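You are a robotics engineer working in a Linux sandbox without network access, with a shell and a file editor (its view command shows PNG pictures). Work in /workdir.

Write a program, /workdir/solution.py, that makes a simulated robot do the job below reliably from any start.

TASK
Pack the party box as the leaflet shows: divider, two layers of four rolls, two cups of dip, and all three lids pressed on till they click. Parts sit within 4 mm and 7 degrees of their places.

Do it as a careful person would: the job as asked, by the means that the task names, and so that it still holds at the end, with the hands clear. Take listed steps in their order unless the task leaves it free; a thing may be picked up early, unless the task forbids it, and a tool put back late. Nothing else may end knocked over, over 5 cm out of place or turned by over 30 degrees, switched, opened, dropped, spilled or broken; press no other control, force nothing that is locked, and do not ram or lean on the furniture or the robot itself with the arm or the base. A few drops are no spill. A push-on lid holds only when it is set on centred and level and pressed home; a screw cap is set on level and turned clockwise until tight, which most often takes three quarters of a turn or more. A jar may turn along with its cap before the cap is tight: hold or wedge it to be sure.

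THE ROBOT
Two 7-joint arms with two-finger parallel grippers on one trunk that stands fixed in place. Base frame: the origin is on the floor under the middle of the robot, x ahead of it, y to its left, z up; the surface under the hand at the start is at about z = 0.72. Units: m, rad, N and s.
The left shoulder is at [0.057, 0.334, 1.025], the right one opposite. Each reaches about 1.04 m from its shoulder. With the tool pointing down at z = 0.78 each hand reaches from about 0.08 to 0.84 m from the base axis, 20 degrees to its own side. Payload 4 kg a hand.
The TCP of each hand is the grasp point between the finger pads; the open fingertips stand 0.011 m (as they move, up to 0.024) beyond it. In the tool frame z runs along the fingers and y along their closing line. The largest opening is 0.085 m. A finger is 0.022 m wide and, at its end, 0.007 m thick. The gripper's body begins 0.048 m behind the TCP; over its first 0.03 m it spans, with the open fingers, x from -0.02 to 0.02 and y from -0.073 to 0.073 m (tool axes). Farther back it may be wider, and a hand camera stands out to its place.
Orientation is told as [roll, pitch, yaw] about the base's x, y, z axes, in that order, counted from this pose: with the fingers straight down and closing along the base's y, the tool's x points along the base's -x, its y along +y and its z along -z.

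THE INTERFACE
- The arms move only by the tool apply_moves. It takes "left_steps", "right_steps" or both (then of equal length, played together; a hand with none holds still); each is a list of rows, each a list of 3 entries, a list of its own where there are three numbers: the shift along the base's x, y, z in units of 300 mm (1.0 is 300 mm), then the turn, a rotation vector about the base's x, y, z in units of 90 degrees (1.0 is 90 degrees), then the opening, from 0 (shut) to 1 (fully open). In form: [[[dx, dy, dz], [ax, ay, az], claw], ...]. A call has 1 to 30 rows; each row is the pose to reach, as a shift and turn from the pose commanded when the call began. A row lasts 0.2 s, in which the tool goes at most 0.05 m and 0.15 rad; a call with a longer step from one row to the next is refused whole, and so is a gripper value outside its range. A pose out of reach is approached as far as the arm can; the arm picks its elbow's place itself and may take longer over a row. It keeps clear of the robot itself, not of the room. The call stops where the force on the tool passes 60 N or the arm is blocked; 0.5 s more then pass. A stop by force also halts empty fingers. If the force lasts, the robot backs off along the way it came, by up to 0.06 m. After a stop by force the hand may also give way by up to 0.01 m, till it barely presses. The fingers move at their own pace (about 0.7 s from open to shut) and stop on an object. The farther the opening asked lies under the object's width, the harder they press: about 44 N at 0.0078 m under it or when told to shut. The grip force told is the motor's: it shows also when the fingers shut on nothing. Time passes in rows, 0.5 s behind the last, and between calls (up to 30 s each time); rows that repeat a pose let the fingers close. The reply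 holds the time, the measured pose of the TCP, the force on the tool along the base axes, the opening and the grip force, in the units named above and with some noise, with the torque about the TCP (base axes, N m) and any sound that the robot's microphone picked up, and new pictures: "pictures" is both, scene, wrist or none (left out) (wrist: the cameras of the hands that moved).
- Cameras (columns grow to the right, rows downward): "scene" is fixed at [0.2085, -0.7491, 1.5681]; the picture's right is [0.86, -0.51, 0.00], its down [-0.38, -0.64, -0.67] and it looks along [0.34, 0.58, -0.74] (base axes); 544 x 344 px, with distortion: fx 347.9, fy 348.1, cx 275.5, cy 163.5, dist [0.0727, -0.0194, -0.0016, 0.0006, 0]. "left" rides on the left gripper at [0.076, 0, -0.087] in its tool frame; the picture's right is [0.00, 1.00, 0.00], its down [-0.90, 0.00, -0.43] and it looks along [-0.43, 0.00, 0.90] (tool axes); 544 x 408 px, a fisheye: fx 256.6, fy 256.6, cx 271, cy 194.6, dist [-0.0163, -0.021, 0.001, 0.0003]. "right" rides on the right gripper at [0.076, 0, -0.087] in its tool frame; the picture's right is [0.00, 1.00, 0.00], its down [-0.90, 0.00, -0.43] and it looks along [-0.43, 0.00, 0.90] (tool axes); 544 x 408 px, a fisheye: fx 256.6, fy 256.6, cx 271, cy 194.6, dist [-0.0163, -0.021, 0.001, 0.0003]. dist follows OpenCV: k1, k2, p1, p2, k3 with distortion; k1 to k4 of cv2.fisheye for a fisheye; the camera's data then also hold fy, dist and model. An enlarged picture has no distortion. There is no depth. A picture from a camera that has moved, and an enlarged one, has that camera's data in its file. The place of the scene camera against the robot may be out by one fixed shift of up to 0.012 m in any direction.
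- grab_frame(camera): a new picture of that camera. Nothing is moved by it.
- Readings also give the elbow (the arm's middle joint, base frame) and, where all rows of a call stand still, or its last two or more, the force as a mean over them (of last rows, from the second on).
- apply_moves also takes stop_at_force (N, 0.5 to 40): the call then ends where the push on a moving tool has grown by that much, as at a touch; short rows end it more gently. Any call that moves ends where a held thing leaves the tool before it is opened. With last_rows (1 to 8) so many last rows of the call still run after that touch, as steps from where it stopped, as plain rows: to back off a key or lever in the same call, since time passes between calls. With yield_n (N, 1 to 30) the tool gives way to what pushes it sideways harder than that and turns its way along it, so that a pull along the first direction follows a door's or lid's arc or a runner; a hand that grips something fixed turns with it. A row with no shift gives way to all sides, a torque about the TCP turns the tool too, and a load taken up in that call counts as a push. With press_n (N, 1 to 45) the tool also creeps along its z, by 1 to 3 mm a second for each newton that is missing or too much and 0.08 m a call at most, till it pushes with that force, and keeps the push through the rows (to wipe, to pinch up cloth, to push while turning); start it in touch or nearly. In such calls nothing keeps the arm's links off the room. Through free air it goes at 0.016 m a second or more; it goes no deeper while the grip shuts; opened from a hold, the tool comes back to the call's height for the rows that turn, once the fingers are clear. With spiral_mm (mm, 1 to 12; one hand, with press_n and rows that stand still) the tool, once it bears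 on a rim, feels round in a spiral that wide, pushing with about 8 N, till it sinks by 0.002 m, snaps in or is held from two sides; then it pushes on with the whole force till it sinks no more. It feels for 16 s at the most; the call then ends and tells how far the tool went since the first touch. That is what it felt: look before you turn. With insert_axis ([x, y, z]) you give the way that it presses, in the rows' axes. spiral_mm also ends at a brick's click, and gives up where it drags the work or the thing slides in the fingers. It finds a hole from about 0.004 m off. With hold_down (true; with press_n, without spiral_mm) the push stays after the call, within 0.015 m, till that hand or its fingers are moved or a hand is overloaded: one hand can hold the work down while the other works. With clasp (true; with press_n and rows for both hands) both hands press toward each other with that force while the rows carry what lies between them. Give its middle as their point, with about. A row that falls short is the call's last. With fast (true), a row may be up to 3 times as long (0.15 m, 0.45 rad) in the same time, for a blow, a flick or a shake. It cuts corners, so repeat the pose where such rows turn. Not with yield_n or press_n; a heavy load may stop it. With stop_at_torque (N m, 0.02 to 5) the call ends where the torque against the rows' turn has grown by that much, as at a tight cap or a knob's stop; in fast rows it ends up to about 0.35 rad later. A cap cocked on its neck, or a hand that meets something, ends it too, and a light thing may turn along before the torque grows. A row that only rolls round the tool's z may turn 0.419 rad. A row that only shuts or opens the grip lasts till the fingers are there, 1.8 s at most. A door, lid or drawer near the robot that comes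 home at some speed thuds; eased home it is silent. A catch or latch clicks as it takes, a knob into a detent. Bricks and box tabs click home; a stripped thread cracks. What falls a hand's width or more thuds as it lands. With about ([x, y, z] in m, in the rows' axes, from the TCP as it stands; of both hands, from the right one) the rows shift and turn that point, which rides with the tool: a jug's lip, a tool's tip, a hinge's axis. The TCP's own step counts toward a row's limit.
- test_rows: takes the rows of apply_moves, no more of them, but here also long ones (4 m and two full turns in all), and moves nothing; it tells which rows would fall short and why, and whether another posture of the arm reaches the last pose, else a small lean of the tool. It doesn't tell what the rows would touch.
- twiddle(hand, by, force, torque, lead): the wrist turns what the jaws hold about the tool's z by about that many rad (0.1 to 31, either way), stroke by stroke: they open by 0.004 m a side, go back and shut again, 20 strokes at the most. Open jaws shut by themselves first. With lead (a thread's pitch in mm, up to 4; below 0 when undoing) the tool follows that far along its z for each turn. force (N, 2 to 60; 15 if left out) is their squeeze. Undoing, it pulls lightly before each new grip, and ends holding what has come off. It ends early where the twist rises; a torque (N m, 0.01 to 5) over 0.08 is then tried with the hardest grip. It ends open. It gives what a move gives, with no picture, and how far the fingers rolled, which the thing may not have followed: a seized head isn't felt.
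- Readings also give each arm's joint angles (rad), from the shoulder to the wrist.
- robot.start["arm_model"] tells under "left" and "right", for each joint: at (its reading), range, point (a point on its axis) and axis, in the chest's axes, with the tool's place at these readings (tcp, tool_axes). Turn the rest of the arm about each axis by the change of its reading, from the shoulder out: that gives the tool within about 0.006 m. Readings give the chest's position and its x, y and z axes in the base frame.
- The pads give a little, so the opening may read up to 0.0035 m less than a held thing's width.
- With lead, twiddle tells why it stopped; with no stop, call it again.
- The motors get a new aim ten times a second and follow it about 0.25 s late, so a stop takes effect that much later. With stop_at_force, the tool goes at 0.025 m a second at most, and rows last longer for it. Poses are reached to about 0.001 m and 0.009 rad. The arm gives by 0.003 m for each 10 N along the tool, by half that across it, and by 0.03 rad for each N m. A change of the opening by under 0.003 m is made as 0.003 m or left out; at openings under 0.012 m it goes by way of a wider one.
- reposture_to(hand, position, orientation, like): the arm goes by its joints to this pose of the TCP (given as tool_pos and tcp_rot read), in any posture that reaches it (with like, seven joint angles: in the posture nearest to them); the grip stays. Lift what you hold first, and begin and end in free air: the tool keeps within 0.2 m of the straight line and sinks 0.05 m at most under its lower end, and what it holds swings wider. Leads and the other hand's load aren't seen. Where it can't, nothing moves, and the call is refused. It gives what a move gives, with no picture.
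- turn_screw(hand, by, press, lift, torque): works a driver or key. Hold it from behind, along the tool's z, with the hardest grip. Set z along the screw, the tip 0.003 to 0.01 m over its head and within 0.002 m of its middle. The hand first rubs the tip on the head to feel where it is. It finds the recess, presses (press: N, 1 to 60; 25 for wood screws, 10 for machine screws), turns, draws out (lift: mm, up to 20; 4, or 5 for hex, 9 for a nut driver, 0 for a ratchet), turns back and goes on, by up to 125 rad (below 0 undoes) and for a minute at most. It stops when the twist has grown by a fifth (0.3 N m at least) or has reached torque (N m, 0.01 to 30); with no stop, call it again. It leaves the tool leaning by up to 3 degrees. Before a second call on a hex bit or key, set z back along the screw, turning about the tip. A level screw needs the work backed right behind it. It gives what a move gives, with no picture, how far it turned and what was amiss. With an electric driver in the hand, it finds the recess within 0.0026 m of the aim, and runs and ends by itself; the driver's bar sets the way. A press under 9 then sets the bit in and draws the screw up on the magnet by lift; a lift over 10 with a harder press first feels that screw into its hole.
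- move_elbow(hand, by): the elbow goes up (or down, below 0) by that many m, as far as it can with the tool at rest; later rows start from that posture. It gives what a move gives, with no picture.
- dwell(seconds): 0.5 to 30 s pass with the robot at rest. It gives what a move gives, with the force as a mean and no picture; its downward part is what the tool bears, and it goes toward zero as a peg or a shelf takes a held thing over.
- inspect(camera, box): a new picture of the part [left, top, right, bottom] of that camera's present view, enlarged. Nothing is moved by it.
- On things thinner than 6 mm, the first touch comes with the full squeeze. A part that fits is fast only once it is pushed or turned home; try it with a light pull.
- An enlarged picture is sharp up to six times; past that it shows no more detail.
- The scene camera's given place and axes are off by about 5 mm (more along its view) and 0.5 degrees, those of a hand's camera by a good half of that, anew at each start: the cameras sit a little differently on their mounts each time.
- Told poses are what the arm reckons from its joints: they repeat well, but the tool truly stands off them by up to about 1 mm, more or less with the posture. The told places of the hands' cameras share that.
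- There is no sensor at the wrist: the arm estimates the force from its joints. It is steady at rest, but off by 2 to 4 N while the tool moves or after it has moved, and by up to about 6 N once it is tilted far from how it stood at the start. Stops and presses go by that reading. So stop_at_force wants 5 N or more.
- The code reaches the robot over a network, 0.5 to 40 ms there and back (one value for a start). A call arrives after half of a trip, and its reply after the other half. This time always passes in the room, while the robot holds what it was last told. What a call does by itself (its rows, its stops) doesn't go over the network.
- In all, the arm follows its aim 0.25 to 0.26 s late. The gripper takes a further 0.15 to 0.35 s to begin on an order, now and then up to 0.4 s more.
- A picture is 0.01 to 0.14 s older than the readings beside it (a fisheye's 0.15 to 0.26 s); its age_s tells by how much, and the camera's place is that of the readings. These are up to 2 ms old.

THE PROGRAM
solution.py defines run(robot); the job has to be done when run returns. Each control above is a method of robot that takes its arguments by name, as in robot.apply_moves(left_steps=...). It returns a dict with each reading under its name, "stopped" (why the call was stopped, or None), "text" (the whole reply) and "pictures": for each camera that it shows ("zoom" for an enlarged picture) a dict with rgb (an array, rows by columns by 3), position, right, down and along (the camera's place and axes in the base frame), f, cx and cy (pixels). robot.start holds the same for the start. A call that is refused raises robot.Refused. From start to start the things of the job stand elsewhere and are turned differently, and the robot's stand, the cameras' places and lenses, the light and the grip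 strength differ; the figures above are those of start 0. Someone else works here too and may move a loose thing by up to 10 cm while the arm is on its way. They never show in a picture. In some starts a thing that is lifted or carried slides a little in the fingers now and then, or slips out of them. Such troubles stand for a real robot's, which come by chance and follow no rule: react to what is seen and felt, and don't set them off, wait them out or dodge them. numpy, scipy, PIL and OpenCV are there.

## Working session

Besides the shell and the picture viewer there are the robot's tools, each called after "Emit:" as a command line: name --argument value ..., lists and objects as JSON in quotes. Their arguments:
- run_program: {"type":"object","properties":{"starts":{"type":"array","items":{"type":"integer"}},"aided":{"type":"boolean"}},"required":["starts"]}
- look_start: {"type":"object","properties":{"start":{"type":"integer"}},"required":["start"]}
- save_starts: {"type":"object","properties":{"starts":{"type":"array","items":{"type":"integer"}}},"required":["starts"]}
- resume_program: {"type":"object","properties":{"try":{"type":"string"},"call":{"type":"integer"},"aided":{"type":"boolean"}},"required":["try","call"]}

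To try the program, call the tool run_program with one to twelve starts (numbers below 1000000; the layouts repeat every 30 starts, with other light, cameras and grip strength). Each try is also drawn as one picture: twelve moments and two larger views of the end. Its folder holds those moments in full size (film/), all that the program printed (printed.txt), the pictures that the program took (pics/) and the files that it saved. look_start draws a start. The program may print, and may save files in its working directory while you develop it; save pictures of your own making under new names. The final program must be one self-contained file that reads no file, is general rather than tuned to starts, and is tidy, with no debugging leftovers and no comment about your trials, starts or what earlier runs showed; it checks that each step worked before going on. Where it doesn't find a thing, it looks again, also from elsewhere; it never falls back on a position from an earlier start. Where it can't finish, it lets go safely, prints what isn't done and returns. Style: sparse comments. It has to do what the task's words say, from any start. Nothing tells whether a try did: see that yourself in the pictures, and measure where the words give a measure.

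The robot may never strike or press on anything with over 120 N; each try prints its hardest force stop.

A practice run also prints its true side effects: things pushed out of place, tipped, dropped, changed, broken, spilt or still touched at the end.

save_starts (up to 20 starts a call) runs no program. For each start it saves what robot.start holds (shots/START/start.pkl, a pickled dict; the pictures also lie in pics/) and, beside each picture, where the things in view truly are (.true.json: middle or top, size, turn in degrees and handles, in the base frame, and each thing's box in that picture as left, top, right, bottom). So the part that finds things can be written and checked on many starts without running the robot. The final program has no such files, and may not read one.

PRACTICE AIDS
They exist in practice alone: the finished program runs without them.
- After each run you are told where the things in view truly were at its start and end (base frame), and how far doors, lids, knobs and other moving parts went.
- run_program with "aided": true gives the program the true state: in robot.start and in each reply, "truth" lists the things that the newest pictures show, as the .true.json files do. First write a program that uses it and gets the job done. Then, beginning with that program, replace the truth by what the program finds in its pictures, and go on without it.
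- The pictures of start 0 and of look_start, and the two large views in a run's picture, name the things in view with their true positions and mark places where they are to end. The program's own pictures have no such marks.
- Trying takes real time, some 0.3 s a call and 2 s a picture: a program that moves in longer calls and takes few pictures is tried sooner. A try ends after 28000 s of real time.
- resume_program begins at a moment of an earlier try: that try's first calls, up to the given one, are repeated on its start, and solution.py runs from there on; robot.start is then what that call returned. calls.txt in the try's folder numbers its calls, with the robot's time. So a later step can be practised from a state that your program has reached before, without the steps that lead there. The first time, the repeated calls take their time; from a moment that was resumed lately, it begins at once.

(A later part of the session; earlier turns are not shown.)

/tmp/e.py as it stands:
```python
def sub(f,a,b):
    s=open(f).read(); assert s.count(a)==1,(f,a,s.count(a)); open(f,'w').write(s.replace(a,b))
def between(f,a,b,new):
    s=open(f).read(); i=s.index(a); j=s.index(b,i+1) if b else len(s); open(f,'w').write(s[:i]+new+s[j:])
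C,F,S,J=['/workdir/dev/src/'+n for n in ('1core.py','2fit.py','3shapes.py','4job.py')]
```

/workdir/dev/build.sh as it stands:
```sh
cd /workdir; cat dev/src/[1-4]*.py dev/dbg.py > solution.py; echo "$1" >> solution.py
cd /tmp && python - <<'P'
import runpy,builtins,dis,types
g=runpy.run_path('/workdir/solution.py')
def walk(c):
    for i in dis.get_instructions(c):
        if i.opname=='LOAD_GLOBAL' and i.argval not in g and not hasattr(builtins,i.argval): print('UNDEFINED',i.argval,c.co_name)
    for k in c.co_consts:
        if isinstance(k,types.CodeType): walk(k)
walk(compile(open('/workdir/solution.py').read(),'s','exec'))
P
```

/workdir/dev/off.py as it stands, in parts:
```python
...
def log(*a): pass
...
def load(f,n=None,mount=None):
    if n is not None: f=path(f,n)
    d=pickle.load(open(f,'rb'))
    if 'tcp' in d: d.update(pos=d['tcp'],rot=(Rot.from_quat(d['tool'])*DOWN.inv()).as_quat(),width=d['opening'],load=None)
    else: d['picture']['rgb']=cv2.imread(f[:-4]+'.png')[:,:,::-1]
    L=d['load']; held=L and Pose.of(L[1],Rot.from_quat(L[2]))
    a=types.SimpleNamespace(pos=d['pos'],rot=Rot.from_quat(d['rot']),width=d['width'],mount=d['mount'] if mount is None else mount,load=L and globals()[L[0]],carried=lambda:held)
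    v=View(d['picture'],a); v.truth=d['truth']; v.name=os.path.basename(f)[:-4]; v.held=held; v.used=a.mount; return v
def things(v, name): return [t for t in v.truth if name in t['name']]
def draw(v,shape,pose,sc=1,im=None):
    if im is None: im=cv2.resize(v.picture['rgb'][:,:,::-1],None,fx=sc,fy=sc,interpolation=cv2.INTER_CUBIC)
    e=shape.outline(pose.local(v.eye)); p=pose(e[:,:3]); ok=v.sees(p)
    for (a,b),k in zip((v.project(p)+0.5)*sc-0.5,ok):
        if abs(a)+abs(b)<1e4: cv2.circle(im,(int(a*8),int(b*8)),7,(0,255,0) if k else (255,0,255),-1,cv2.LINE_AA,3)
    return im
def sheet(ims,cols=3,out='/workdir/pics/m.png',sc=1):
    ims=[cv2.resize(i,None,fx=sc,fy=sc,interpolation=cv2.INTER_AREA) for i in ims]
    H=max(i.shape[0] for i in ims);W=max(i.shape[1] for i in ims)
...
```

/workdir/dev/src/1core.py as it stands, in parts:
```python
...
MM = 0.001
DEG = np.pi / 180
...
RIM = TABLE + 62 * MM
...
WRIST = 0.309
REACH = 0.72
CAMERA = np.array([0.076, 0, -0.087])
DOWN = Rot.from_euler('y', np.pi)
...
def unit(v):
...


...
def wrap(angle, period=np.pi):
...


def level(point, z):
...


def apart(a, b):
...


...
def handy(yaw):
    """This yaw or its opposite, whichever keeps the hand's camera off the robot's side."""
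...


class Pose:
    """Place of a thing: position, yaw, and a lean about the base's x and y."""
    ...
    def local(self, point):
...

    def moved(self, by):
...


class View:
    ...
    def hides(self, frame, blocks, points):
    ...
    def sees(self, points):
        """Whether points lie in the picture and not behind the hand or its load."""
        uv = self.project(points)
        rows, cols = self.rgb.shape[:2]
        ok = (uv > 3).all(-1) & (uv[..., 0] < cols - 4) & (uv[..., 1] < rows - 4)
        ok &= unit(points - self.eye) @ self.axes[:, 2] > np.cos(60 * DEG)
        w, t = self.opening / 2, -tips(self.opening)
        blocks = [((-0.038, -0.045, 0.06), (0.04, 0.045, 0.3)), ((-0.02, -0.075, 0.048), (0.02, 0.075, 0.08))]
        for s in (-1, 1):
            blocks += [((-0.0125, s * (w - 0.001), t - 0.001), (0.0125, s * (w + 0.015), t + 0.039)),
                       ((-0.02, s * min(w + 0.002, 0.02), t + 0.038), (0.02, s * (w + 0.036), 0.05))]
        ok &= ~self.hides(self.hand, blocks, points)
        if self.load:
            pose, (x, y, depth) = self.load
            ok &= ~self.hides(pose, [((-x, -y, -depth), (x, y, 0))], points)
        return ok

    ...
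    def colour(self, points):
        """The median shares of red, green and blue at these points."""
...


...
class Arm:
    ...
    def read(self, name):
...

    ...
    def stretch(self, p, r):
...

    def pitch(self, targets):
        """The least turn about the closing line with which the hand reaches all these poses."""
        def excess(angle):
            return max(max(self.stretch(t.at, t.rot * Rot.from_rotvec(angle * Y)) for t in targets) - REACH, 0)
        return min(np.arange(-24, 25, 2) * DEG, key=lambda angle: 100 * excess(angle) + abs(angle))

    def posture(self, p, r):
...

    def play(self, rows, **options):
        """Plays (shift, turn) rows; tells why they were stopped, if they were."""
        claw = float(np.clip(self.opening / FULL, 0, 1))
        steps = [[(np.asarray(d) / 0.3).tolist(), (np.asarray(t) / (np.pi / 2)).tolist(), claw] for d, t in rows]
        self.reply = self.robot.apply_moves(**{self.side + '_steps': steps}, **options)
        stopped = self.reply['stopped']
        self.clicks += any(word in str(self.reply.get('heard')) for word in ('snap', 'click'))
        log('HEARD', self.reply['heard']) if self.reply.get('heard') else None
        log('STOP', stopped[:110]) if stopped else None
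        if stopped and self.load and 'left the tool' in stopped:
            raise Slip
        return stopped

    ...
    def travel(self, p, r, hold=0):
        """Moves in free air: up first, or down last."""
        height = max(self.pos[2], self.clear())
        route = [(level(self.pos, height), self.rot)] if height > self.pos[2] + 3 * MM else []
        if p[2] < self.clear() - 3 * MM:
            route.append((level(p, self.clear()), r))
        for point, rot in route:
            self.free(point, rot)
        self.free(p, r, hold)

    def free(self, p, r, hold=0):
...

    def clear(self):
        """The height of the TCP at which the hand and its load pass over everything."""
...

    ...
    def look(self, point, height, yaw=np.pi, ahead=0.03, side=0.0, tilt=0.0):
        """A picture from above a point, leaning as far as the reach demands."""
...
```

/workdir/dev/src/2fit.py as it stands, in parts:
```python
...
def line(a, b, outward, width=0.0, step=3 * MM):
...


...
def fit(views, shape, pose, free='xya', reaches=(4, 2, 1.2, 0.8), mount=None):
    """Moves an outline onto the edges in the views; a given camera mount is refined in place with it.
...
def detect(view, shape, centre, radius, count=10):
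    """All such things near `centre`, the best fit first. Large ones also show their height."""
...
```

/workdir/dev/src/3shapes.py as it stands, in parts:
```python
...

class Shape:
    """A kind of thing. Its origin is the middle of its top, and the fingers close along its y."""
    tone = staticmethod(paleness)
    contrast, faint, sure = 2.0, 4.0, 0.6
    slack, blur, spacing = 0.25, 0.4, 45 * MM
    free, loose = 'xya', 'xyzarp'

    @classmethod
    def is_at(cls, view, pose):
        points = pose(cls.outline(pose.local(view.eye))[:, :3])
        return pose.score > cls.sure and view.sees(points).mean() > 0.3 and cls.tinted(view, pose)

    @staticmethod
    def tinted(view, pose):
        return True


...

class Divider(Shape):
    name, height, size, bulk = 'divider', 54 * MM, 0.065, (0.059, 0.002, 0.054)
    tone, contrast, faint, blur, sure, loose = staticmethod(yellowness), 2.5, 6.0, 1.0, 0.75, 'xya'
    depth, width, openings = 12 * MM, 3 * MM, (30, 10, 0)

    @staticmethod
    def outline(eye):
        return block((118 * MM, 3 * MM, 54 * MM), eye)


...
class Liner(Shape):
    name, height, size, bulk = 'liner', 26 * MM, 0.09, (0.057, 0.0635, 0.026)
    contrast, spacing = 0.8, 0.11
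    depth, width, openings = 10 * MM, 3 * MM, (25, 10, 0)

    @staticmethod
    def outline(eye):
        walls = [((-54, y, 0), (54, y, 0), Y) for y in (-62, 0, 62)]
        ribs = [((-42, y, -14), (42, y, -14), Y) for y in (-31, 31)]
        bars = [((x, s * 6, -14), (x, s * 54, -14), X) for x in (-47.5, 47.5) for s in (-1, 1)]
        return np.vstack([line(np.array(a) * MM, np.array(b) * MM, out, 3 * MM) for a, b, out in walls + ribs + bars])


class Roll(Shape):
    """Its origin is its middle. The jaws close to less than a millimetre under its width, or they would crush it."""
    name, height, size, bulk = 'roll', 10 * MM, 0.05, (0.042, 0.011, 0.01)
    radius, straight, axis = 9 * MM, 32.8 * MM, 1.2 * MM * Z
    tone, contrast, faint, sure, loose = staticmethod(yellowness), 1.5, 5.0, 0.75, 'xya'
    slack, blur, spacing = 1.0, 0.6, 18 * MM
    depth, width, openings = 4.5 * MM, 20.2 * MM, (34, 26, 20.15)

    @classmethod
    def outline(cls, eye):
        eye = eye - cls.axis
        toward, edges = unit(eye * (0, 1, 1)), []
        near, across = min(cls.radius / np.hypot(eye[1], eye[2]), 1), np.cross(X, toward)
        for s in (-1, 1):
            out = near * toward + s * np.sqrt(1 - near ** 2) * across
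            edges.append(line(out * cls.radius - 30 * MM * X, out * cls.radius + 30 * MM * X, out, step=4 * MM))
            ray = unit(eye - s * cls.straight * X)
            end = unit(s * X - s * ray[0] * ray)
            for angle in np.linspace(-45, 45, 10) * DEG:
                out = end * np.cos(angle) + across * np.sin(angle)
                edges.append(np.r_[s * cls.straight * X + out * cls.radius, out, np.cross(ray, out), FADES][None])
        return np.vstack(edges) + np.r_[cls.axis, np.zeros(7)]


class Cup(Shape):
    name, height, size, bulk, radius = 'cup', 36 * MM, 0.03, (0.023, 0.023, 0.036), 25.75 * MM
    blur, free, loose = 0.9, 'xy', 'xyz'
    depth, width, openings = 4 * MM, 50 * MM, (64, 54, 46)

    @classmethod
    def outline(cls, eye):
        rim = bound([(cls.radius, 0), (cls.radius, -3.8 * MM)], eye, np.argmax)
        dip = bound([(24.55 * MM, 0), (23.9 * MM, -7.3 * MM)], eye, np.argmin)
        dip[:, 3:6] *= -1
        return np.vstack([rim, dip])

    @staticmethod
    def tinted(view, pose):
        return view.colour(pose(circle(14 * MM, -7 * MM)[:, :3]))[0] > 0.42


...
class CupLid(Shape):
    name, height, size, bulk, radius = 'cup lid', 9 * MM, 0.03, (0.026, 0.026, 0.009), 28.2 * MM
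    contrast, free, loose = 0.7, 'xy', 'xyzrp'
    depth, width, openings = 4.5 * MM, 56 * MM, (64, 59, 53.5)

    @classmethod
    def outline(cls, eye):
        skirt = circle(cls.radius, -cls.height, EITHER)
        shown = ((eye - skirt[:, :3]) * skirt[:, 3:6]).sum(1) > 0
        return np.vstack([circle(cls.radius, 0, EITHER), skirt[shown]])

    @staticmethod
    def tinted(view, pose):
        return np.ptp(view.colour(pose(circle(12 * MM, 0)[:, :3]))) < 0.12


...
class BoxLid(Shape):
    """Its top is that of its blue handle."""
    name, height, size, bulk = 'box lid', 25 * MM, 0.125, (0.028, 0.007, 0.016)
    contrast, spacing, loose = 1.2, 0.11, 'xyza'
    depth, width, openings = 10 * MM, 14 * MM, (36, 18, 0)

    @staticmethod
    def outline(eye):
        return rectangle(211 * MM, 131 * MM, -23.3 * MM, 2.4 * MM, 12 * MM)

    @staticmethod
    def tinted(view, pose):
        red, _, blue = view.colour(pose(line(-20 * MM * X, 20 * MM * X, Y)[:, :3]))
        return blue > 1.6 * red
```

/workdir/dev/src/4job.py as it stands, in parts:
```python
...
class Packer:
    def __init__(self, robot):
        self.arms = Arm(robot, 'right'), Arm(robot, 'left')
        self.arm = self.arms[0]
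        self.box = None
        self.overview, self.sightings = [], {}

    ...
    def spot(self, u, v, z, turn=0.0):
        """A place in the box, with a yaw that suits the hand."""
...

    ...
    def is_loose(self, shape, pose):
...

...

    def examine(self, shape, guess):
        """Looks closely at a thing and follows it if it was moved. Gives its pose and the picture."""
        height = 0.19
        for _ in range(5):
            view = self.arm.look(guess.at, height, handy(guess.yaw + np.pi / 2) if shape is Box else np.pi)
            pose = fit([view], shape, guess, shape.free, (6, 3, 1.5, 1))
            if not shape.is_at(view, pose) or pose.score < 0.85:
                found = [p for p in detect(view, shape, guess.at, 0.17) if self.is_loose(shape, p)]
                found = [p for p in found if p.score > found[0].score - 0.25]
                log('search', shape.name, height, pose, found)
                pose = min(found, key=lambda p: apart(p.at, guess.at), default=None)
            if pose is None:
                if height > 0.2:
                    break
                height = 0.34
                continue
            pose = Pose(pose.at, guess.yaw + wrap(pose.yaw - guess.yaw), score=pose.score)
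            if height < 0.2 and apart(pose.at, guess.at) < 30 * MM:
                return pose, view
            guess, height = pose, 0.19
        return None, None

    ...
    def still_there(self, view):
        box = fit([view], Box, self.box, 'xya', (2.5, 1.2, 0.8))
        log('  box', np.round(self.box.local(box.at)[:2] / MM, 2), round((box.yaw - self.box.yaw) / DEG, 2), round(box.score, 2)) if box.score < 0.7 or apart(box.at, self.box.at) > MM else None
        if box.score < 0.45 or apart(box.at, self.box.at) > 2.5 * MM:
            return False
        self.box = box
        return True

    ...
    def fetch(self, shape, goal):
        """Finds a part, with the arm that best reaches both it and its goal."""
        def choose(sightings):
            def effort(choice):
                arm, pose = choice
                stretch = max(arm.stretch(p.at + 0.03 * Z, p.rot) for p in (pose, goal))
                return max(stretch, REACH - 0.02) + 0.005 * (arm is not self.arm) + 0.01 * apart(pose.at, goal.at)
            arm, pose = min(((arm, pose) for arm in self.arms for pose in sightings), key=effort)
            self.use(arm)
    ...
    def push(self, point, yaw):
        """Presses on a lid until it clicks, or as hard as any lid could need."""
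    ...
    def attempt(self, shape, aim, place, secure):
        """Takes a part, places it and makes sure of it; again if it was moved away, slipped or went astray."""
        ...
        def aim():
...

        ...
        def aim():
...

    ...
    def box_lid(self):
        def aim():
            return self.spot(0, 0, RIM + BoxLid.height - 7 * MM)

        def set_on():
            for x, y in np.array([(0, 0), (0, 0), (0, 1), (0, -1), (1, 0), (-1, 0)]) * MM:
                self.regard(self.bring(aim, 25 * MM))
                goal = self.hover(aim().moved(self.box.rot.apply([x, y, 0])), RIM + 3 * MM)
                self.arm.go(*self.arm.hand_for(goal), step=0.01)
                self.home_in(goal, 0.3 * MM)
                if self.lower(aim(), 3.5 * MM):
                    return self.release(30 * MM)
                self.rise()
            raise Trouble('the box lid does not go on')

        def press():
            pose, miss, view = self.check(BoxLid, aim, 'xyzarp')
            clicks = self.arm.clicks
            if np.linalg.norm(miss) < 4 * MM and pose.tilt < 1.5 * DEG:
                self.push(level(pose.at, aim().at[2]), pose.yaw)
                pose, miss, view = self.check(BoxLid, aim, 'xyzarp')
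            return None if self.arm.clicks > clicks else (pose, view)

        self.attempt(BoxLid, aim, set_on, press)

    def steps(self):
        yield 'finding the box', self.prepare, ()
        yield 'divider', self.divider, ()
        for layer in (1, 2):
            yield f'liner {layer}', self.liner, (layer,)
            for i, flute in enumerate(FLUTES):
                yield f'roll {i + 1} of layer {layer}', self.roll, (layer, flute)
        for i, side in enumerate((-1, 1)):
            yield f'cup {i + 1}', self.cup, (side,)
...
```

```bash
cd /workdir; cp -r dev/src dev/old/src_ctx6a; python - <<'E'
exec(open('/tmp/e.py').read())
# reach
sub(C,"REACH = 0.72\n","NEAREST, REACH = 0.28, 0.72\n")
sub(C,'''    def pitch(self, targets):
        """The least turn about the closing line with which the hand reaches all these poses."""
        def excess(angle):
            return max(max(self.stretch(t.at, t.rot * Rot.from_rotvec(angle * Y)) for t in targets) - REACH, 0)
        return min(np.arange(-24, 25, 2) * DEG, key=lambda angle: 100 * excess(angle) + abs(angle))
''','''    def strain(self, targets, pitch=0.0, margin=0.0):
        """By how much the worst of these poses is too far from the shoulder, or too near."""
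        spans = [self.stretch(t.at, t.rot * Rot.from_rotvec(pitch * Y)) for t in targets]
        return max(max(spans) - REACH + margin, NEAREST + margin - min(spans), 0)

    def pitch(self, targets):
        """The least turn about the closing line with which the hand reaches all these poses."""
        return min(np.arange(-24, 25, 2) * DEG, key=lambda angle: 100 * self.strain(targets, angle) + abs(angle))
''')
sub(C,'''    def play(self, rows''','''    def raise_elbow(self):
        """Keeps the elbow up, away from whatever stands beside the table."""
        axis = unit(self.pos + WRIST * self.rot.apply(Z) - self.shoulder)
        out = self.read('elbow') - self.shoulder
        out -= (out @ axis) * axis
        sag = np.linalg.norm(out) * np.hypot(*axis[:2]) - out[2]
        if sag > 10 * MM:
            self.reply = self.robot.move_elbow(hand=self.side, by=float(sag))
            log('  elbow', self.side, round(sag / MM), np.round((self.read('elbow') - self.shoulder - (self.read('elbow') - self.shoulder) @ axis * axis - out) / MM))

    def play(self, rows''')
sub(C,'''        height = max(self.pos[2], self.clear())
        route = [(level(self.pos, height), self.rot)] if height > self.pos[2] + 3 * MM else []
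        if p[2] < self.clear() - 3 * MM:
            route.append((level(p, self.clear()), r))
        for point, rot in route:
            self.free(point, rot)
        self.free(p, r, hold)
''','''        if self.pos[2] < self.clear() - 3 * MM:
            self.free(level(self.pos, self.clear()), self.rot)
        self.raise_elbow()
        if p[2] < self.clear() - 3 * MM:
            self.free(level(p, self.clear()), r)
        self.free(p, r, hold)
''')
sub(C,'''            pose, (x, y, depth) = self.load
            ok &= ~self.hides(pose, [((-x, -y, -depth), (x, y, 0))], points)
''','''            ok &= ~self.hides(*self.load, points)
''')
sub(J,'''                stretch = max(arm.stretch(p.at + 0.03 * Z, p.rot) for p in (pose, goal))
                return max(stretch, REACH - 0.02) + 0.005 * (arm is not self.arm) + 0.01 * apart(pose.at, goal.at)
''','''                strain = arm.strain([p.moved(0.03 * Z) for p in (pose, goal)], margin=0.02)
                return strain + 0.005 * (arm is not self.arm) + 0.01 * apart(pose.at, goal.at) + 2 * max(0.9 - pose.score, 0) * (shape is Roll)
''')
# bulk
sub(S,"class Shape:",'''def solid(x, y, depth):
    return [(np.array([-x, -y, -depth]) * MM, np.array([x, y, 0]) * MM)]


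class Shape:''')
sub(S,"(0.059, 0.002, 0.054)","solid(59, 2, 54)")
sub(S,"(0.057, 0.0635, 0.026)","solid(57, 63.5, 26)")
sub(S,"(0.042, 0.011, 0.01)","solid(42, 11, 10)")
sub(S,"(0.023, 0.023, 0.036)","solid(23, 23, 36)")
sub(S,"(0.026, 0.026, 0.009)","solid(26, 26, 9)")
sub(S,'''    """Its top is that of its blue handle."""
    name, height, size, bulk = 'box lid', 25 * MM, 0.125, (0.028, 0.007, 0.016)
''','''    """Its top is that of its blue handle. Only that and its skirt block the view."""
    name, height, size = 'box lid', 25 * MM, 0.125
    bulk = solid(28, 7, 16) + [(s * np.array([x, y, -26 * s]) * MM, s * np.array([108, 68, -15 * s]) * MM)
                               for s in (-1, 1) for x, y in ((-108, 63), (103, -68))]
''')
sub(S,'''    @classmethod
    def ribbed(cls''','''    @classmethod
    def ribbed(cls''')
sub(S,'''class Divider(Shape):''','''class ShutBox(Box):
    @staticmethod
    def outline(eye):
        return BoxLid.outline(eye) + np.r_[BoxLid.home * Z, np.zeros(7)]


class Yellow(Shape):
    tone = staticmethod(yellowness)

    @staticmethod
    def tinted(view, pose):
        red, green, blue = view.colour(pose(line(-25 * MM * X, 25 * MM * X, Y)[:, :3] - MM * Z))
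        return min(red, green) > 1.35 * blue


class Divider(Yellow):''')
sub(S,"    tone, contrast, faint, blur, sure, loose = staticmethod(yellowness), 2.5, 6.0, 1.0, 0.75, 'xya'","    contrast, faint, blur, sure, loose = 2.5, 6.0, 1.0, 0.75, 'xya'")
sub(S,"class Roll(Shape):","class Roll(Yellow):")
sub(S,"    tone, contrast, faint, sure, loose = staticmethod(yellowness), 1.5, 5.0, 0.75, 'xya'","    contrast, faint, sure, loose = 1.5, 5.0, 0.8, 'xya'")
sub(S,"    name, height, size = 'box lid', 25 * MM, 0.125\n","    name, height, size, home = 'box lid', 25 * MM, 0.125, 17.5 * MM\n")
# box lid
sub(J,"        self.box = None\n","        self.box, self.rim = None, Box\n")
sub(J,"        box = fit([view], Box, self.box, 'xya', (2.5, 1.2, 0.8))","        box = fit([view], self.rim, self.box, 'xya', (2.5, 1.2, 0.8))")
sub(J,'''            view = self.arm.look(guess.at, height, handy(guess.yaw + np.pi / 2) if shape is Box else np.pi)
''','''            view = self.arm.look(guess.at, height, self.facing(shape, guess))
''')
sub(J,'''    def examine(self''','''    def facing(self, shape, pose):
        """The hand's yaw for a look. A box lid in the hand is kept in line, so that it frames the box."""
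        if shape not in (Box, BoxLid):
            return np.pi
        return handy(pose.yaw + np.pi / 2 * (self.arm.load is not BoxLid))

    def examine(self''')
sub(J,"                found = [p for p in detect(view, shape, guess.at, 0.17) if self.is_loose(shape, p)]\n","                found = detect(view, shape, guess.at, 0.17)\n                found = [p for p in found if self.is_loose(shape, p) or not self.is_loose(shape, guess)]\n")
sub(J,"self.spot(0, 0, RIM + BoxLid.height - 7 * MM)","self.spot(0, 0, RIM + BoxLid.home)")
between(J,"        def press():","        self.attempt(BoxLid",'''        def press():
            clicks = self.arm.clicks
            for _ in range(4):
                lid, view = self.examine(BoxLid, aim())
                if lid is None:
                    return self.fetch(BoxLid, aim())
                lid = fit([view], BoxLid, lid, 'xyzarp', (4, 2.5, 1.5, 1))
                log('CHECK', 'box lid', np.round(self.box.local(lid.at) / MM, 1), np.round(lid.lean / DEG, 1), round(lid.score, 2))
                if abs(lid.at[2] - aim().at[2]) > 3.5 * MM or lid.tilt > 2 * DEG:
                    break
                if self.arm.clicks > clicks:
                    return None
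                self.box, self.rim = Pose(level(lid.at, RIM), self.box.yaw + wrap(lid.yaw - self.box.yaw)), ShutBox
                self.push(aim().at, aim().yaw)
                self.rim = Box
            return lid, view

''')
E
cat > /tmp/a.py <<'E'
exec(open('/workdir/dev/off.py').read())
# tint of the divider / rolls in surveys and close looks
for f in sorted(glob.glob('runs/037_*/01[4-7]*.pkl')):
    v=load(f); t=things(v,'divider')
    if t:
        p=Pose(level(t[0]['centre'],0.778),(t[0]['yaw']+90)*DEG); p=fit([v],Divider,p,'xya',(6,3,1.5))
        print(f,p,np.round(v.colour(p(line(-25*MM*X,25*MM*X,Y)[:,:3]-MM*Z)),2),Divider.tinted(v,p))
ims=[]
for n in (124,125,129,130):
    v=load(glob.glob(f'runs/037_start22/{n}*.pkl')[0]); t=things(v,'party box')[0]
    p=Pose(level(t['centre'],RIM),t['yaw']*DEG); q=fit([v],Box,p,'xya',(6,3,1.5,1)); print(n,p,q,fit([v],BoxLid,v.held,'xyza',(1,.6)),v.held, detect(v,Box,p.at,0.17))
    ims.append(draw(v,Box,q,1.5))
sheet(ims,2)
E
python /tmp/a.py
```

```text
runs/037_start0/014r_survey.pkl [504.23 -537.85 778.00 a-0.02 s1.00] [0.42 0.36 0.19] True
runs/037_start0/015r_survey.pkl [503.75 -543.28 778.00 a-0.07 s0.84] [0.39 0.35 0.22] True
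runs/037_start0/016r_examine.pkl [504.56 -537.95 778.00 a-0.21 s1.00] [0.43 0.37 0.17] True
runs/037_start0/017r_pick.pkl [497.57 -537.98 778.00 a-0.13 s0.88] [0.42 0.37 0.19] True
runs/037_start22/014r_survey.pkl [504.79 -637.29 778.00 a0.11 s0.99] [0.43 0.37 0.17] True
runs/037_start22/015r_survey.pkl [504.68 -641.48 778.00 a0.09 s0.82] [0.39 0.36 0.21] True
runs/037_start22/016r_examine.pkl [504.69 -636.99 778.00 a-0.19 s1.00] [0.43 0.38 0.17] True
runs/037_start22/017r_pick.pkl [504.19 -637.06 778.00 a-0.06 s1.00] [0.44 0.37 0.16] True
runs/037_start3/014r_survey.pkl [304.98 -529.09 778.00 a1.74 s1.00] [0.43 0.37 0.16] True
runs/037_start3/015r_survey.pkl [303.75 -534.96 778.00 a1.44 s0.89] [0.42 0.37 0.16] True
runs/037_start3/016r_examine.pkl [305.63 -528.61 778.00 a1.50 s1.00] [0.43 0.37 0.17] True
runs/037_start3/017r_pick.pkl [305.07 -528.66 778.00 a1.65 s1.00] [0.43 0.36 0.17] True
124 [560.00 -242.00 782.00 a-97.00 s0.00] [562.87 -224.35 782.00 a-96.71 s0.59] [515.73 -236.81 870.01 a173.41 l0.2,-0.0 s0.97] [515.35 -236.58 869.90 a173.32 l0.2,-0.0 s0.00] [[559.80 -249.86 781.42 a83.25 s0.82]]
125 [560.00 -242.00 782.00 a-97.00 s0.00] [560.46 -242.56 782.00 a-96.76 s1.00] [560.47 -242.68 831.76 a83.69 l0.2,-0.0 s1.00] [560.74 -243.26 831.91 a83.68 l0.2,-0.0 s0.00] [[560.46 -242.56 781.93 a83.24 s1.00]]
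129 [562.00 -243.00 782.00 a-97.00 s0.00] [561.75 -242.72 782.00 a-96.86 s1.00] [560.56 -250.67 831.59 a83.17 l0.2,0.2 s1.00] [560.91 -250.93 831.77 a83.19 l0.2,0.2 s0.00] [[561.75 -242.72 782.22 a83.14 s0.98]]
130 [562.00 -243.00 782.00 a-97.00 s0.00] [563.42 -230.47 782.00 a-96.82 s0.60] [515.30 -244.43 872.62 a172.99 l0.2,-0.0 s1.00] [515.38 -244.41 872.48 a172.98 l0.2,-0.0 s0.00] [[561.92 -242.62 781.72 a83.17 s1.00]]
```

View /workdir/pics/m.png

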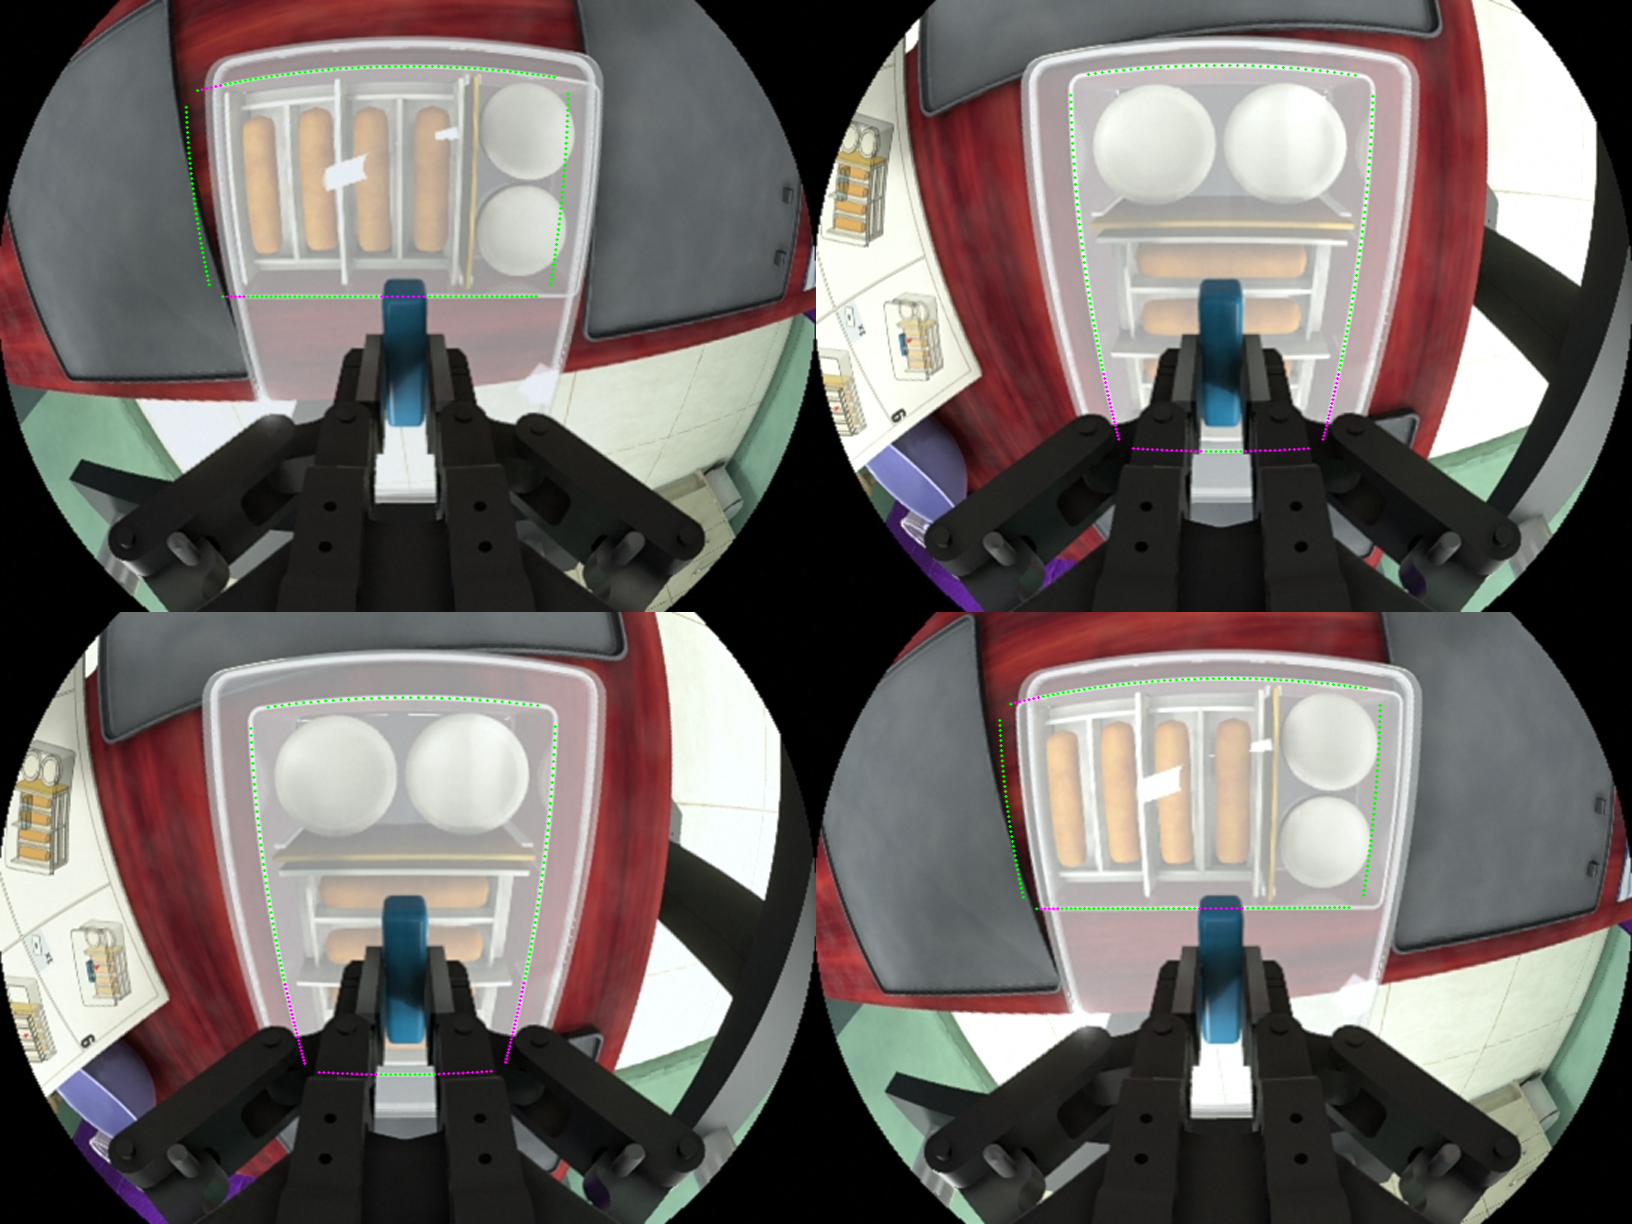

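```bash
cd /workdir; python - <<'E'
exec(open('/tmp/e.py').read())
between(S,'''    """Its top is that of its blue handle. Only''',"    contrast, spacing, loose = 1.2",'''    """Its top is that of its blue handle."""
    name, height, size, bulk, home = 'box lid', 25 * MM, 0.125, solid(28, 7, 16), 17.5 * MM
''')
between(J,"    def facing(self","    def examine(self",'''    def facing(self, shape, pose):
        """The hand's yaw and lead for a look. A box lid in the hand is held so that it frames the box."""
        if self.arm.load is BoxLid:
            return handy(pose.yaw), CAMERA[0]
        return handy(pose.yaw + np.pi / 2) if shape in (Box, BoxLid) else np.pi, 0.03

''')
sub(J,"height, self.facing(shape, guess))","height, *self.facing(shape, guess))")
sub(J," + 2 * max(0.9 - pose.score, 0) * (shape is Roll)"," - 0.1 * pose.score")
E
bash dev/build.sh ""
```

```text
(no output)
```

Emit:
run_program --starts '[3,1,2,4,5,6,7,8]' --aided true

```text
start 3: the program ran to its end; ended at 419 s after 313 calls; force stops 0; side effects: none; picture: runs/039_start3/film.png
truly, at the start (base frame, m): party box middle [0.385, -0.13, 0.751], turned -90.0 degrees; divider middle [0.307, -0.529, 0.751], turned -88.0 degrees; fluted liner middle [0.464, -0.332, 0.737], turned -88.0 degrees; fried party roll middle [0.458, 0.274, 0.734], turned 1.0 degrees; fried party roll middle [0.459, 0.219, 0.734], turned 1.0 degrees; fried party roll middle [0.46, 0.164, 0.734], turned 1.0 degrees; fried party roll middle [0.461, 0.109, 0.734], turned 1.0 degrees; fluted liner middle [0.469, -0.482, 0.737], turned -88.0 degrees; fried party roll middle [0.351, 0.273, 0.734], turned 1.0 degrees; fried party roll middle [0.352, 0.218, 0.734], turned 1.0 degrees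; fried party roll middle [0.353, 0.163, 0.734], turned 1.0 degrees; fried party roll middle [0.354, 0.108, 0.734], turned 1.0 degrees; dip cup middle [0.259, 0.266, 0.742], turned -89.0 degrees; dip cup middle [0.26, 0.193, 0.742], turned -89.0 degrees; cup lid middle [0.261, 0.12, 0.728], turned -89.0 degrees; cup lid middle [0.262, 0.047, 0.728], turned -89.0 degrees
truly, at the end (base frame, m): party box middle [0.386, -0.131, 0.751], turned -90.0 degrees; divider middle [0.385, -0.166, 0.751], turned -90.0 degrees; fluted liner middle [0.387, -0.097, 0.737], turned -90.0 degrees; fried party roll middle [0.419, 0.059, 0.734], turned 7.0 degrees; fried party roll middle [0.387, -0.11, 0.762], turned 0.0 degrees; fluted liner middle [0.386, -0.095, 0.763], turned -90.0 degrees; fried party roll middle [0.384, -0.079, 0.762], turned 0.0 degrees; fried party roll middle [0.388, -0.144, 0.762], turned 0.0 degrees; dip cup middle [0.259, 0.266, 0.742], turned -89.0 degrees; dip cup middle [0.26, 0.193, 0.742], turned -89.0 degrees; cup lid middle [0.261, 0.12, 0.728], turned -89.0 degrees; cup lid middle [0.262, 0.047, 0.728], turned -89.0 degrees; party box lid middle [0.303, -0.379, 0.737], turned -88.0 degrees
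Stopped: the roll is not to be seen in its place. Not done: roll 4 of layer 2, cup 1, cup 2, cup lid 1, cup lid 2, box lid

start 1: the program ran to its end; ended at 668 s after 531 calls; force stops 0; side effects: none; picture: runs/039_start1/film.png
truly, at the start (base frame, m): party box middle [0.435, -0.28, 0.751], turned -90.0 degrees; divider middle [0.357, -0.677, 0.751], turned -90.0 degrees; fluted liner middle [0.521, -0.486, 0.737], turned -90.0 degrees; fried party roll middle [0.518, 0.125, 0.734], turned -2.0 degrees; fried party roll middle [0.516, 0.07, 0.734], turned -2.0 degrees; fried party roll middle [0.515, 0.015, 0.734], turned -2.0 degrees; fried party roll middle [0.513, -0.04, 0.734], turned -2.0 degrees; fluted liner middle [0.52, -0.636, 0.737], turned -90.0 degrees; fried party roll middle [0.411, 0.128, 0.734], turned -2.0 degrees; fried party roll middle [0.409, 0.073, 0.734], turned -2.0 degrees; fried party roll middle [0.408, 0.018, 0.734], turned -2.0 degrees; fried party roll middle [0.406, -0.037, 0.734], turned -2.0 degrees; dip cup middle [0.319, 0.125, 0.742], turned -92.0 degrees; dip cup middle [0.317, 0.052, 0.742], turned -92.0 degrees; cup lid middle [0.314, -0.021, 0.728], turned -92.0 degrees; cup lid middle [0.312, -0.094, 0.728], turned -92.0 degrees
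truly, at the end (base frame, m): party box middle [0.437, -0.28, 0.751], turned -90.0 degrees; divider middle [0.437, -0.315, 0.751], turned -90.0 degrees; fluted liner middle [0.437, -0.245, 0.763], turned -90.0 degrees; fried party roll middle [0.437, -0.201, 0.762], turned 0.0 degrees; fried party roll middle [0.437, -0.259, 0.762], turned 0.0 degrees; fried party roll middle [0.436, -0.198, 0.736], turned 0.0 degrees; fried party roll middle [0.436, -0.259, 0.736], turned 0.0 degrees; fluted liner middle [0.437, -0.245, 0.737], turned -90.0 degrees; fried party roll middle [0.437, -0.228, 0.762], turned 0.0 degrees; fried party roll middle [0.437, -0.294, 0.762], turned 0.0 degrees; fried party roll middle [0.437, -0.229, 0.736], turned -1.0 degrees; fried party roll middle [0.437, -0.294, 0.736], turned 0.0 degrees; dip cup middle [0.409, -0.347, 0.742], turned -79.0 degrees; dip cup middle [0.467, -0.348, 0.742], turned -124.0 degrees; cup lid middle [0.467, -0.348, 0.758], turned -47.0 degrees; cup lid middle [0.409, -0.347, 0.758], turned -138.0 degrees
The box is packed and all three lids clicked.

start 2: the program ran to its end; ended at 735 s after 582 calls; force stops 0; side effects: none; picture: runs/039_start2/film.png
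truly, at the start (base frame, m): party box middle [0.435, -0.13, 0.751], turned -90.0 degrees; divider middle [0.355, -0.537, 0.751], turned -90.0 degrees; fluted liner middle [0.518, -0.345, 0.737], turned -90.0 degrees; fried party roll middle [0.519, 0.276, 0.734], turned -1.0 degrees; fried party roll middle [0.518, 0.221, 0.734], turned -1.0 degrees; fried party roll middle [0.517, 0.166, 0.734], turned -1.0 degrees; fried party roll middle [0.515, 0.111, 0.734], turned -1.0 degrees; fluted liner middle [0.518, -0.495, 0.737], turned -90.0 degrees; fried party roll middle [0.412, 0.279, 0.734], turned -1.0 degrees; fried party roll middle [0.411, 0.224, 0.734], turned -1.0 degrees; fried party roll middle [0.41, 0.169, 0.734], turned -1.0 degrees; fried party roll middle [0.408, 0.114, 0.734], turned -1.0 degrees; dip cup middle [0.32, 0.275, 0.742], turned -91.0 degrees; dip cup middle [0.318, 0.202, 0.742], turned -91.0 degrees; cup lid middle [0.317, 0.129, 0.728], turned -91.0 degrees; cup lid middle [0.315, 0.056, 0.728], turned -91.0 degrees
truly, at the end (base frame, m): party box middle [0.438, -0.129, 0.751], turned -90.0 degrees; divider middle [0.437, -0.164, 0.751], turned -90.0 degrees; fluted liner middle [0.438, -0.094, 0.763], turned -90.0 degrees; fried party roll middle [0.437, -0.049, 0.762], turned 0.0 degrees; fried party roll middle [0.437, -0.112, 0.762], turned 0.0 degrees; fluted liner middle [0.437, -0.096, 0.737], turned -90.0 degrees; fried party roll middle [0.437, -0.079, 0.762], turned 1.0 degrees; fried party roll middle [0.437, -0.142, 0.762], turned 1.0 degrees; dip cup middle [0.41, -0.197, 0.742], turned -92.0 degrees; dip cup middle [0.469, -0.197, 0.742], turned -46.0 degrees; cup lid middle [0.469, -0.197, 0.758], turned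 -58.0 degrees; cup lid middle [0.41, -0.197, 0.758], turned -135.0 degrees; party box lid middle [0.438, -0.129, 0.789], turned -90.0 degrees
The box is packed and all three lids clicked.

start 4: the program ran to its end; ended at 648 s after 510 calls; force stops 0; side effects: none; picture: runs/039_start4/film.png
truly, at the start (base frame, m): party box middle [0.522, -0.181, 0.751], turned -94.0 degrees; divider middle [0.455, -0.587, 0.751], turned -90.0 degrees; fluted liner middle [0.618, -0.395, 0.737], turned -90.0 degrees; fried party roll middle [0.601, 0.216, 0.734], turned 2.0 degrees; fried party roll middle [0.603, 0.161, 0.734], turned 2.0 degrees; fried party roll middle [0.605, 0.106, 0.734], turned 2.0 degrees; fried party roll middle [0.607, 0.051, 0.734], turned 2.0 degrees; fluted liner middle [0.618, -0.545, 0.737], turned -90.0 degrees; fried party roll middle [0.494, 0.212, 0.734], turned 2.0 degrees; fried party roll middle [0.496, 0.157, 0.734], turned 2.0 degrees; fried party roll middle [0.498, 0.102, 0.734], turned 2.0 degrees; fried party roll middle [0.5, 0.047, 0.734], turned 2.0 degrees; dip cup middle [0.402, 0.203, 0.742], turned -88.0 degrees; dip cup middle [0.405, 0.13, 0.742], turned -88.0 degrees; cup lid middle [0.408, 0.057, 0.728], turned -88.0 degrees; cup lid middle [0.41, -0.016, 0.728], turned -88.0 degrees
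truly, at the end (base frame, m): party box middle [0.526, -0.18, 0.751], turned -94.0 degrees; divider middle [0.524, -0.215, 0.751], turned -94.0 degrees; fluted liner middle [0.528, -0.147, 0.737], turned -93.0 degrees; fried party roll middle [0.53, -0.1, 0.762], turned -4.0 degrees; fried party roll middle [0.53, -0.129, 0.762], turned -4.0 degrees; fried party roll middle [0.527, -0.162, 0.762], turned -4.0 degrees; fluted liner middle [0.531, -0.145, 0.763], turned -94.0 degrees; fried party roll middle [0.528, -0.192, 0.762], turned -4.0 degrees; dip cup middle [0.493, -0.246, 0.742], turned -78.0 degrees; dip cup middle [0.552, -0.25, 0.742], turned -59.0 degrees; cup lid middle [0.552, -0.25, 0.758], turned -46.0 degrees; cup lid middle [0.493, -0.246, 0.758], turned -46.0 degrees; party box lid middle [0.526, -0.18, 0.789], turned -94.0 degrees
The box is packed and all three lids clicked.

start 5: the program ran to its end; ended at 478 s after 359 calls; force stops 0; side effects: none; picture: runs/039_start5/film.png
truly, at the start (base frame, m): party box middle [0.425, -0.233, 0.751], turned -85.0 degrees; divider middle [0.355, -0.637, 0.751], turned -90.0 degrees; fluted liner middle [0.518, -0.445, 0.737], turned -90.0 degrees; fried party roll middle [0.52, 0.179, 0.734], turned 2.0 degrees; fried party roll middle [0.522, 0.124, 0.734], turned 2.0 degrees; fried party roll middle [0.524, 0.069, 0.734], turned 2.0 degrees; fried party roll middle [0.526, 0.014, 0.734], turned 2.0 degrees; fluted liner middle [0.518, -0.595, 0.737], turned -90.0 degrees; fried party roll middle [0.413, 0.175, 0.734], turned 2.0 degrees; fried party roll middle [0.415, 0.12, 0.734], turned 2.0 degrees; fried party roll middle [0.417, 0.065, 0.734], turned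 2.0 degrees; fried party roll middle [0.419, 0.01, 0.734], turned 2.0 degrees; dip cup middle [0.321, 0.166, 0.742], turned -88.0 degrees; dip cup middle [0.324, 0.093, 0.742], turned -88.0 degrees; cup lid middle [0.327, 0.02, 0.728], turned -88.0 degrees; cup lid middle [0.329, -0.053, 0.728], turned -88.0 degrees
truly, at the end (base frame, m): party box middle [0.426, -0.233, 0.751], turned -85.0 degrees; divider middle [0.429, -0.267, 0.751], turned -85.0 degrees; fluted liner middle [0.422, -0.198, 0.763], turned -84.0 degrees; fried party roll middle [0.417, -0.153, 0.762], turned 6.0 degrees; fried party roll middle [0.423, -0.212, 0.762], turned 5.0 degrees; fried party roll middle [0.417, -0.154, 0.736], turned 5.0 degrees; fried party roll middle [0.423, -0.214, 0.736], turned 5.0 degrees; fluted liner middle [0.422, -0.2, 0.737], turned -85.0 degrees; fried party roll middle [0.421, -0.182, 0.762], turned 5.0 degrees; fried party roll middle [0.425, -0.245, 0.762], turned 6.0 degrees; fried party roll middle [0.421, -0.183, 0.736], turned 5.0 degrees; fried party roll middle [0.427, -0.248, 0.736], turned 5.0 degrees; dip cup middle [0.321, 0.166, 0.742], turned -88.0 degrees; dip cup middle [0.443, -0.292, 0.747], turned -18.0 degrees; cup lid middle [0.327, 0.02, 0.728], turned -88.0 degrees; cup lid middle [0.329, -0.053, 0.728], turned -88.0 degrees
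Stopped: a cup does not stand in its place. Not done: cup 1, cup 2, cup lid 1, cup lid 2, box lid

start 6: the program ran to its end; ended at 649 s after 517 calls; force stops 0; side effects: none; picture: runs/039_start6/film.png
truly, at the start (base frame, m): party box middle [0.483, -0.234, 0.751], turned -91.0 degrees; divider middle [0.41, -0.644, 0.751], turned -86.0 degrees; fluted liner middle [0.56, -0.441, 0.737], turned -86.0 degrees; fried party roll middle [0.559, 0.177, 0.734], turned 1.0 degrees; fried party roll middle [0.561, 0.122, 0.734], turned 1.0 degrees; fried party roll middle [0.562, 0.067, 0.734], turned 1.0 degrees; fried party roll middle [0.564, 0.012, 0.734], turned 1.0 degrees; fluted liner middle [0.57, -0.591, 0.737], turned -86.0 degrees; fried party roll middle [0.452, 0.174, 0.734], turned 1.0 degrees; fried party roll middle [0.454, 0.119, 0.734], turned 1.0 degrees; fried party roll middle [0.455, 0.064, 0.734], turned 1.0 degrees; fried party roll middle [0.457, 0.009, 0.734], turned 1.0 degrees; dip cup middle [0.361, 0.166, 0.742], turned -89.0 degrees; dip cup middle [0.363, 0.093, 0.742], turned -89.0 degrees; cup lid middle [0.364, 0.02, 0.728], turned -89.0 degrees; cup lid middle [0.366, -0.053, 0.728], turned -89.0 degrees
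truly, at the end (base frame, m): party box middle [0.487, -0.234, 0.751], turned -90.0 degrees; divider middle [0.487, -0.268, 0.751], turned -90.0 degrees; fluted liner middle [0.487, -0.199, 0.763], turned -90.0 degrees; fried party roll middle [0.487, -0.151, 0.762], turned 1.0 degrees; fried party roll middle [0.486, -0.214, 0.762], turned 0.0 degrees; fluted liner middle [0.489, -0.201, 0.737], turned -90.0 degrees; fried party roll middle [0.487, -0.182, 0.762], turned 0.0 degrees; fried party roll middle [0.486, -0.243, 0.762], turned 0.0 degrees; dip cup middle [0.458, -0.302, 0.742], turned -88.0 degrees; dip cup middle [0.517, -0.303, 0.742], turned -55.0 degrees; cup lid middle [0.517, -0.303, 0.758], turned -42.0 degrees; cup lid middle [0.458, -0.302, 0.758], turned -43.0 degrees; party box lid middle [0.487, -0.234, 0.789], turned -90.0 degrees
The box is packed and all three lids clicked.

start 7: the program ran to its end; ended at 369 s after 258 calls; force stops 0; side effects: none; picture: runs/039_start7/film.png
truly, at the start (base frame, m): party box middle [0.517, -0.081, 0.751], turned -86.0 degrees; divider middle [0.455, -0.487, 0.751], turned -90.0 degrees; fluted liner middle [0.618, -0.295, 0.737], turned -90.0 degrees; fried party roll middle [0.621, 0.332, 0.734], turned 1.0 degrees; fried party roll middle [0.622, 0.277, 0.734], turned 1.0 degrees; fried party roll middle [0.623, 0.222, 0.734], turned 1.0 degrees; fried party roll middle [0.625, 0.167, 0.734], turned 1.0 degrees; fluted liner middle [0.618, -0.445, 0.737], turned -90.0 degrees; fried party roll middle [0.514, 0.33, 0.734], turned 1.0 degrees; fried party roll middle [0.515, 0.275, 0.734], turned 1.0 degrees; fried party roll middle [0.516, 0.22, 0.734], turned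 1.0 degrees; fried party roll middle [0.518, 0.165, 0.734], turned 1.0 degrees; dip cup middle [0.422, 0.322, 0.742], turned -89.0 degrees; dip cup middle [0.424, 0.249, 0.742], turned -89.0 degrees; cup lid middle [0.425, 0.176, 0.728], turned -89.0 degrees; cup lid middle [0.427, 0.103, 0.728], turned -89.0 degrees
truly, at the end (base frame, m): party box middle [0.517, -0.081, 0.751], turned -85.0 degrees; divider middle [0.52, -0.116, 0.751], turned -85.0 degrees; fluted liner middle [0.515, -0.047, 0.763], turned -85.0 degrees; fried party roll middle [0.621, 0.332, 0.734], turned 1.0 degrees; fried party roll middle [0.622, 0.277, 0.734], turned 1.0 degrees; fluted liner middle [0.515, -0.046, 0.737], turned -86.0 degrees; fried party roll middle [0.514, 0.33, 0.734], turned 1.0 degrees; fried party roll middle [0.517, 0.269, 0.734], turned -6.0 degrees; dip cup middle [0.422, 0.322, 0.742], turned -89.0 degrees; dip cup middle [0.424, 0.249, 0.742], turned -89.0 degrees; cup lid middle [0.425, 0.176, 0.728], turned -89.0 degrees; cup lid middle [0.427, 0.103, 0.728], turned -89.0 degrees; party box lid middle [0.455, -0.337, 0.737], turned -90.0 degrees
Stopped: the roll is not to be seen in its place. Not done: roll 1 of layer 2, roll 2 of layer 2, roll 3 of layer 2, roll 4 of layer 2, cup 1, cup 2, cup lid 1, cup lid 2, box lid

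start 8: the program ran to its end; ended at 660 s after 527 calls; force stops 0; side effects: none; picture: runs/039_start8/film.png
truly, at the start (base frame, m): party box middle [0.436, -0.247, 0.751], turned -88.0 degrees; divider middle [0.355, -0.637, 0.751], turned -90.0 degrees; fluted liner middle [0.518, -0.445, 0.737], turned -90.0 degrees; fried party roll middle [0.528, 0.178, 0.734], turned 0.0 degrees; fried party roll middle [0.529, 0.123, 0.734], turned 0.0 degrees; fried party roll middle [0.529, 0.068, 0.734], turned 0.0 degrees; fried party roll middle [0.53, 0.013, 0.734], turned 0.0 degrees; fluted liner middle [0.518, -0.595, 0.737], turned -90.0 degrees; fried party roll middle [0.421, 0.177, 0.734], turned 0.0 degrees; fried party roll middle [0.422, 0.122, 0.734], turned 0.0 degrees; fried party roll middle [0.422, 0.067, 0.734], turned 0.0 degrees; fried party roll middle [0.423, 0.012, 0.734], turned 0.0 degrees; dip cup middle [0.329, 0.17, 0.742], turned -90.0 degrees; dip cup middle [0.33, 0.097, 0.742], turned -90.0 degrees; cup lid middle [0.331, 0.024, 0.728], turned -90.0 degrees; cup lid middle [0.331, -0.049, 0.728], turned -90.0 degrees
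truly, at the end (base frame, m): party box middle [0.437, -0.248, 0.751], turned -88.0 degrees; divider middle [0.439, -0.283, 0.751], turned -88.0 degrees; fluted liner middle [0.437, -0.214, 0.737], turned -88.0 degrees; fried party roll middle [0.433, -0.164, 0.762], turned 2.0 degrees; fried party roll middle [0.437, -0.228, 0.762], turned 3.0 degrees; fried party roll middle [0.434, -0.169, 0.736], turned 2.0 degrees; fried party roll middle [0.436, -0.228, 0.736], turned 2.0 degrees; fluted liner middle [0.435, -0.212, 0.763], turned -88.0 degrees; fried party roll middle [0.435, -0.196, 0.762], turned 2.0 degrees; fried party roll middle [0.438, -0.26, 0.762], turned 2.0 degrees; fried party roll middle [0.434, -0.197, 0.736], turned 2.0 degrees; fried party roll middle [0.438, -0.262, 0.736], turned 2.0 degrees; dip cup middle [0.411, -0.319, 0.742], turned -117.0 degrees; dip cup middle [0.471, -0.313, 0.742], turned -55.0 degrees; cup lid middle [0.471, -0.313, 0.758], turned -38.0 degrees; cup lid middle [0.411, -0.319, 0.758], turned -32.0 degrees
The box is packed and all three lids clicked.
```

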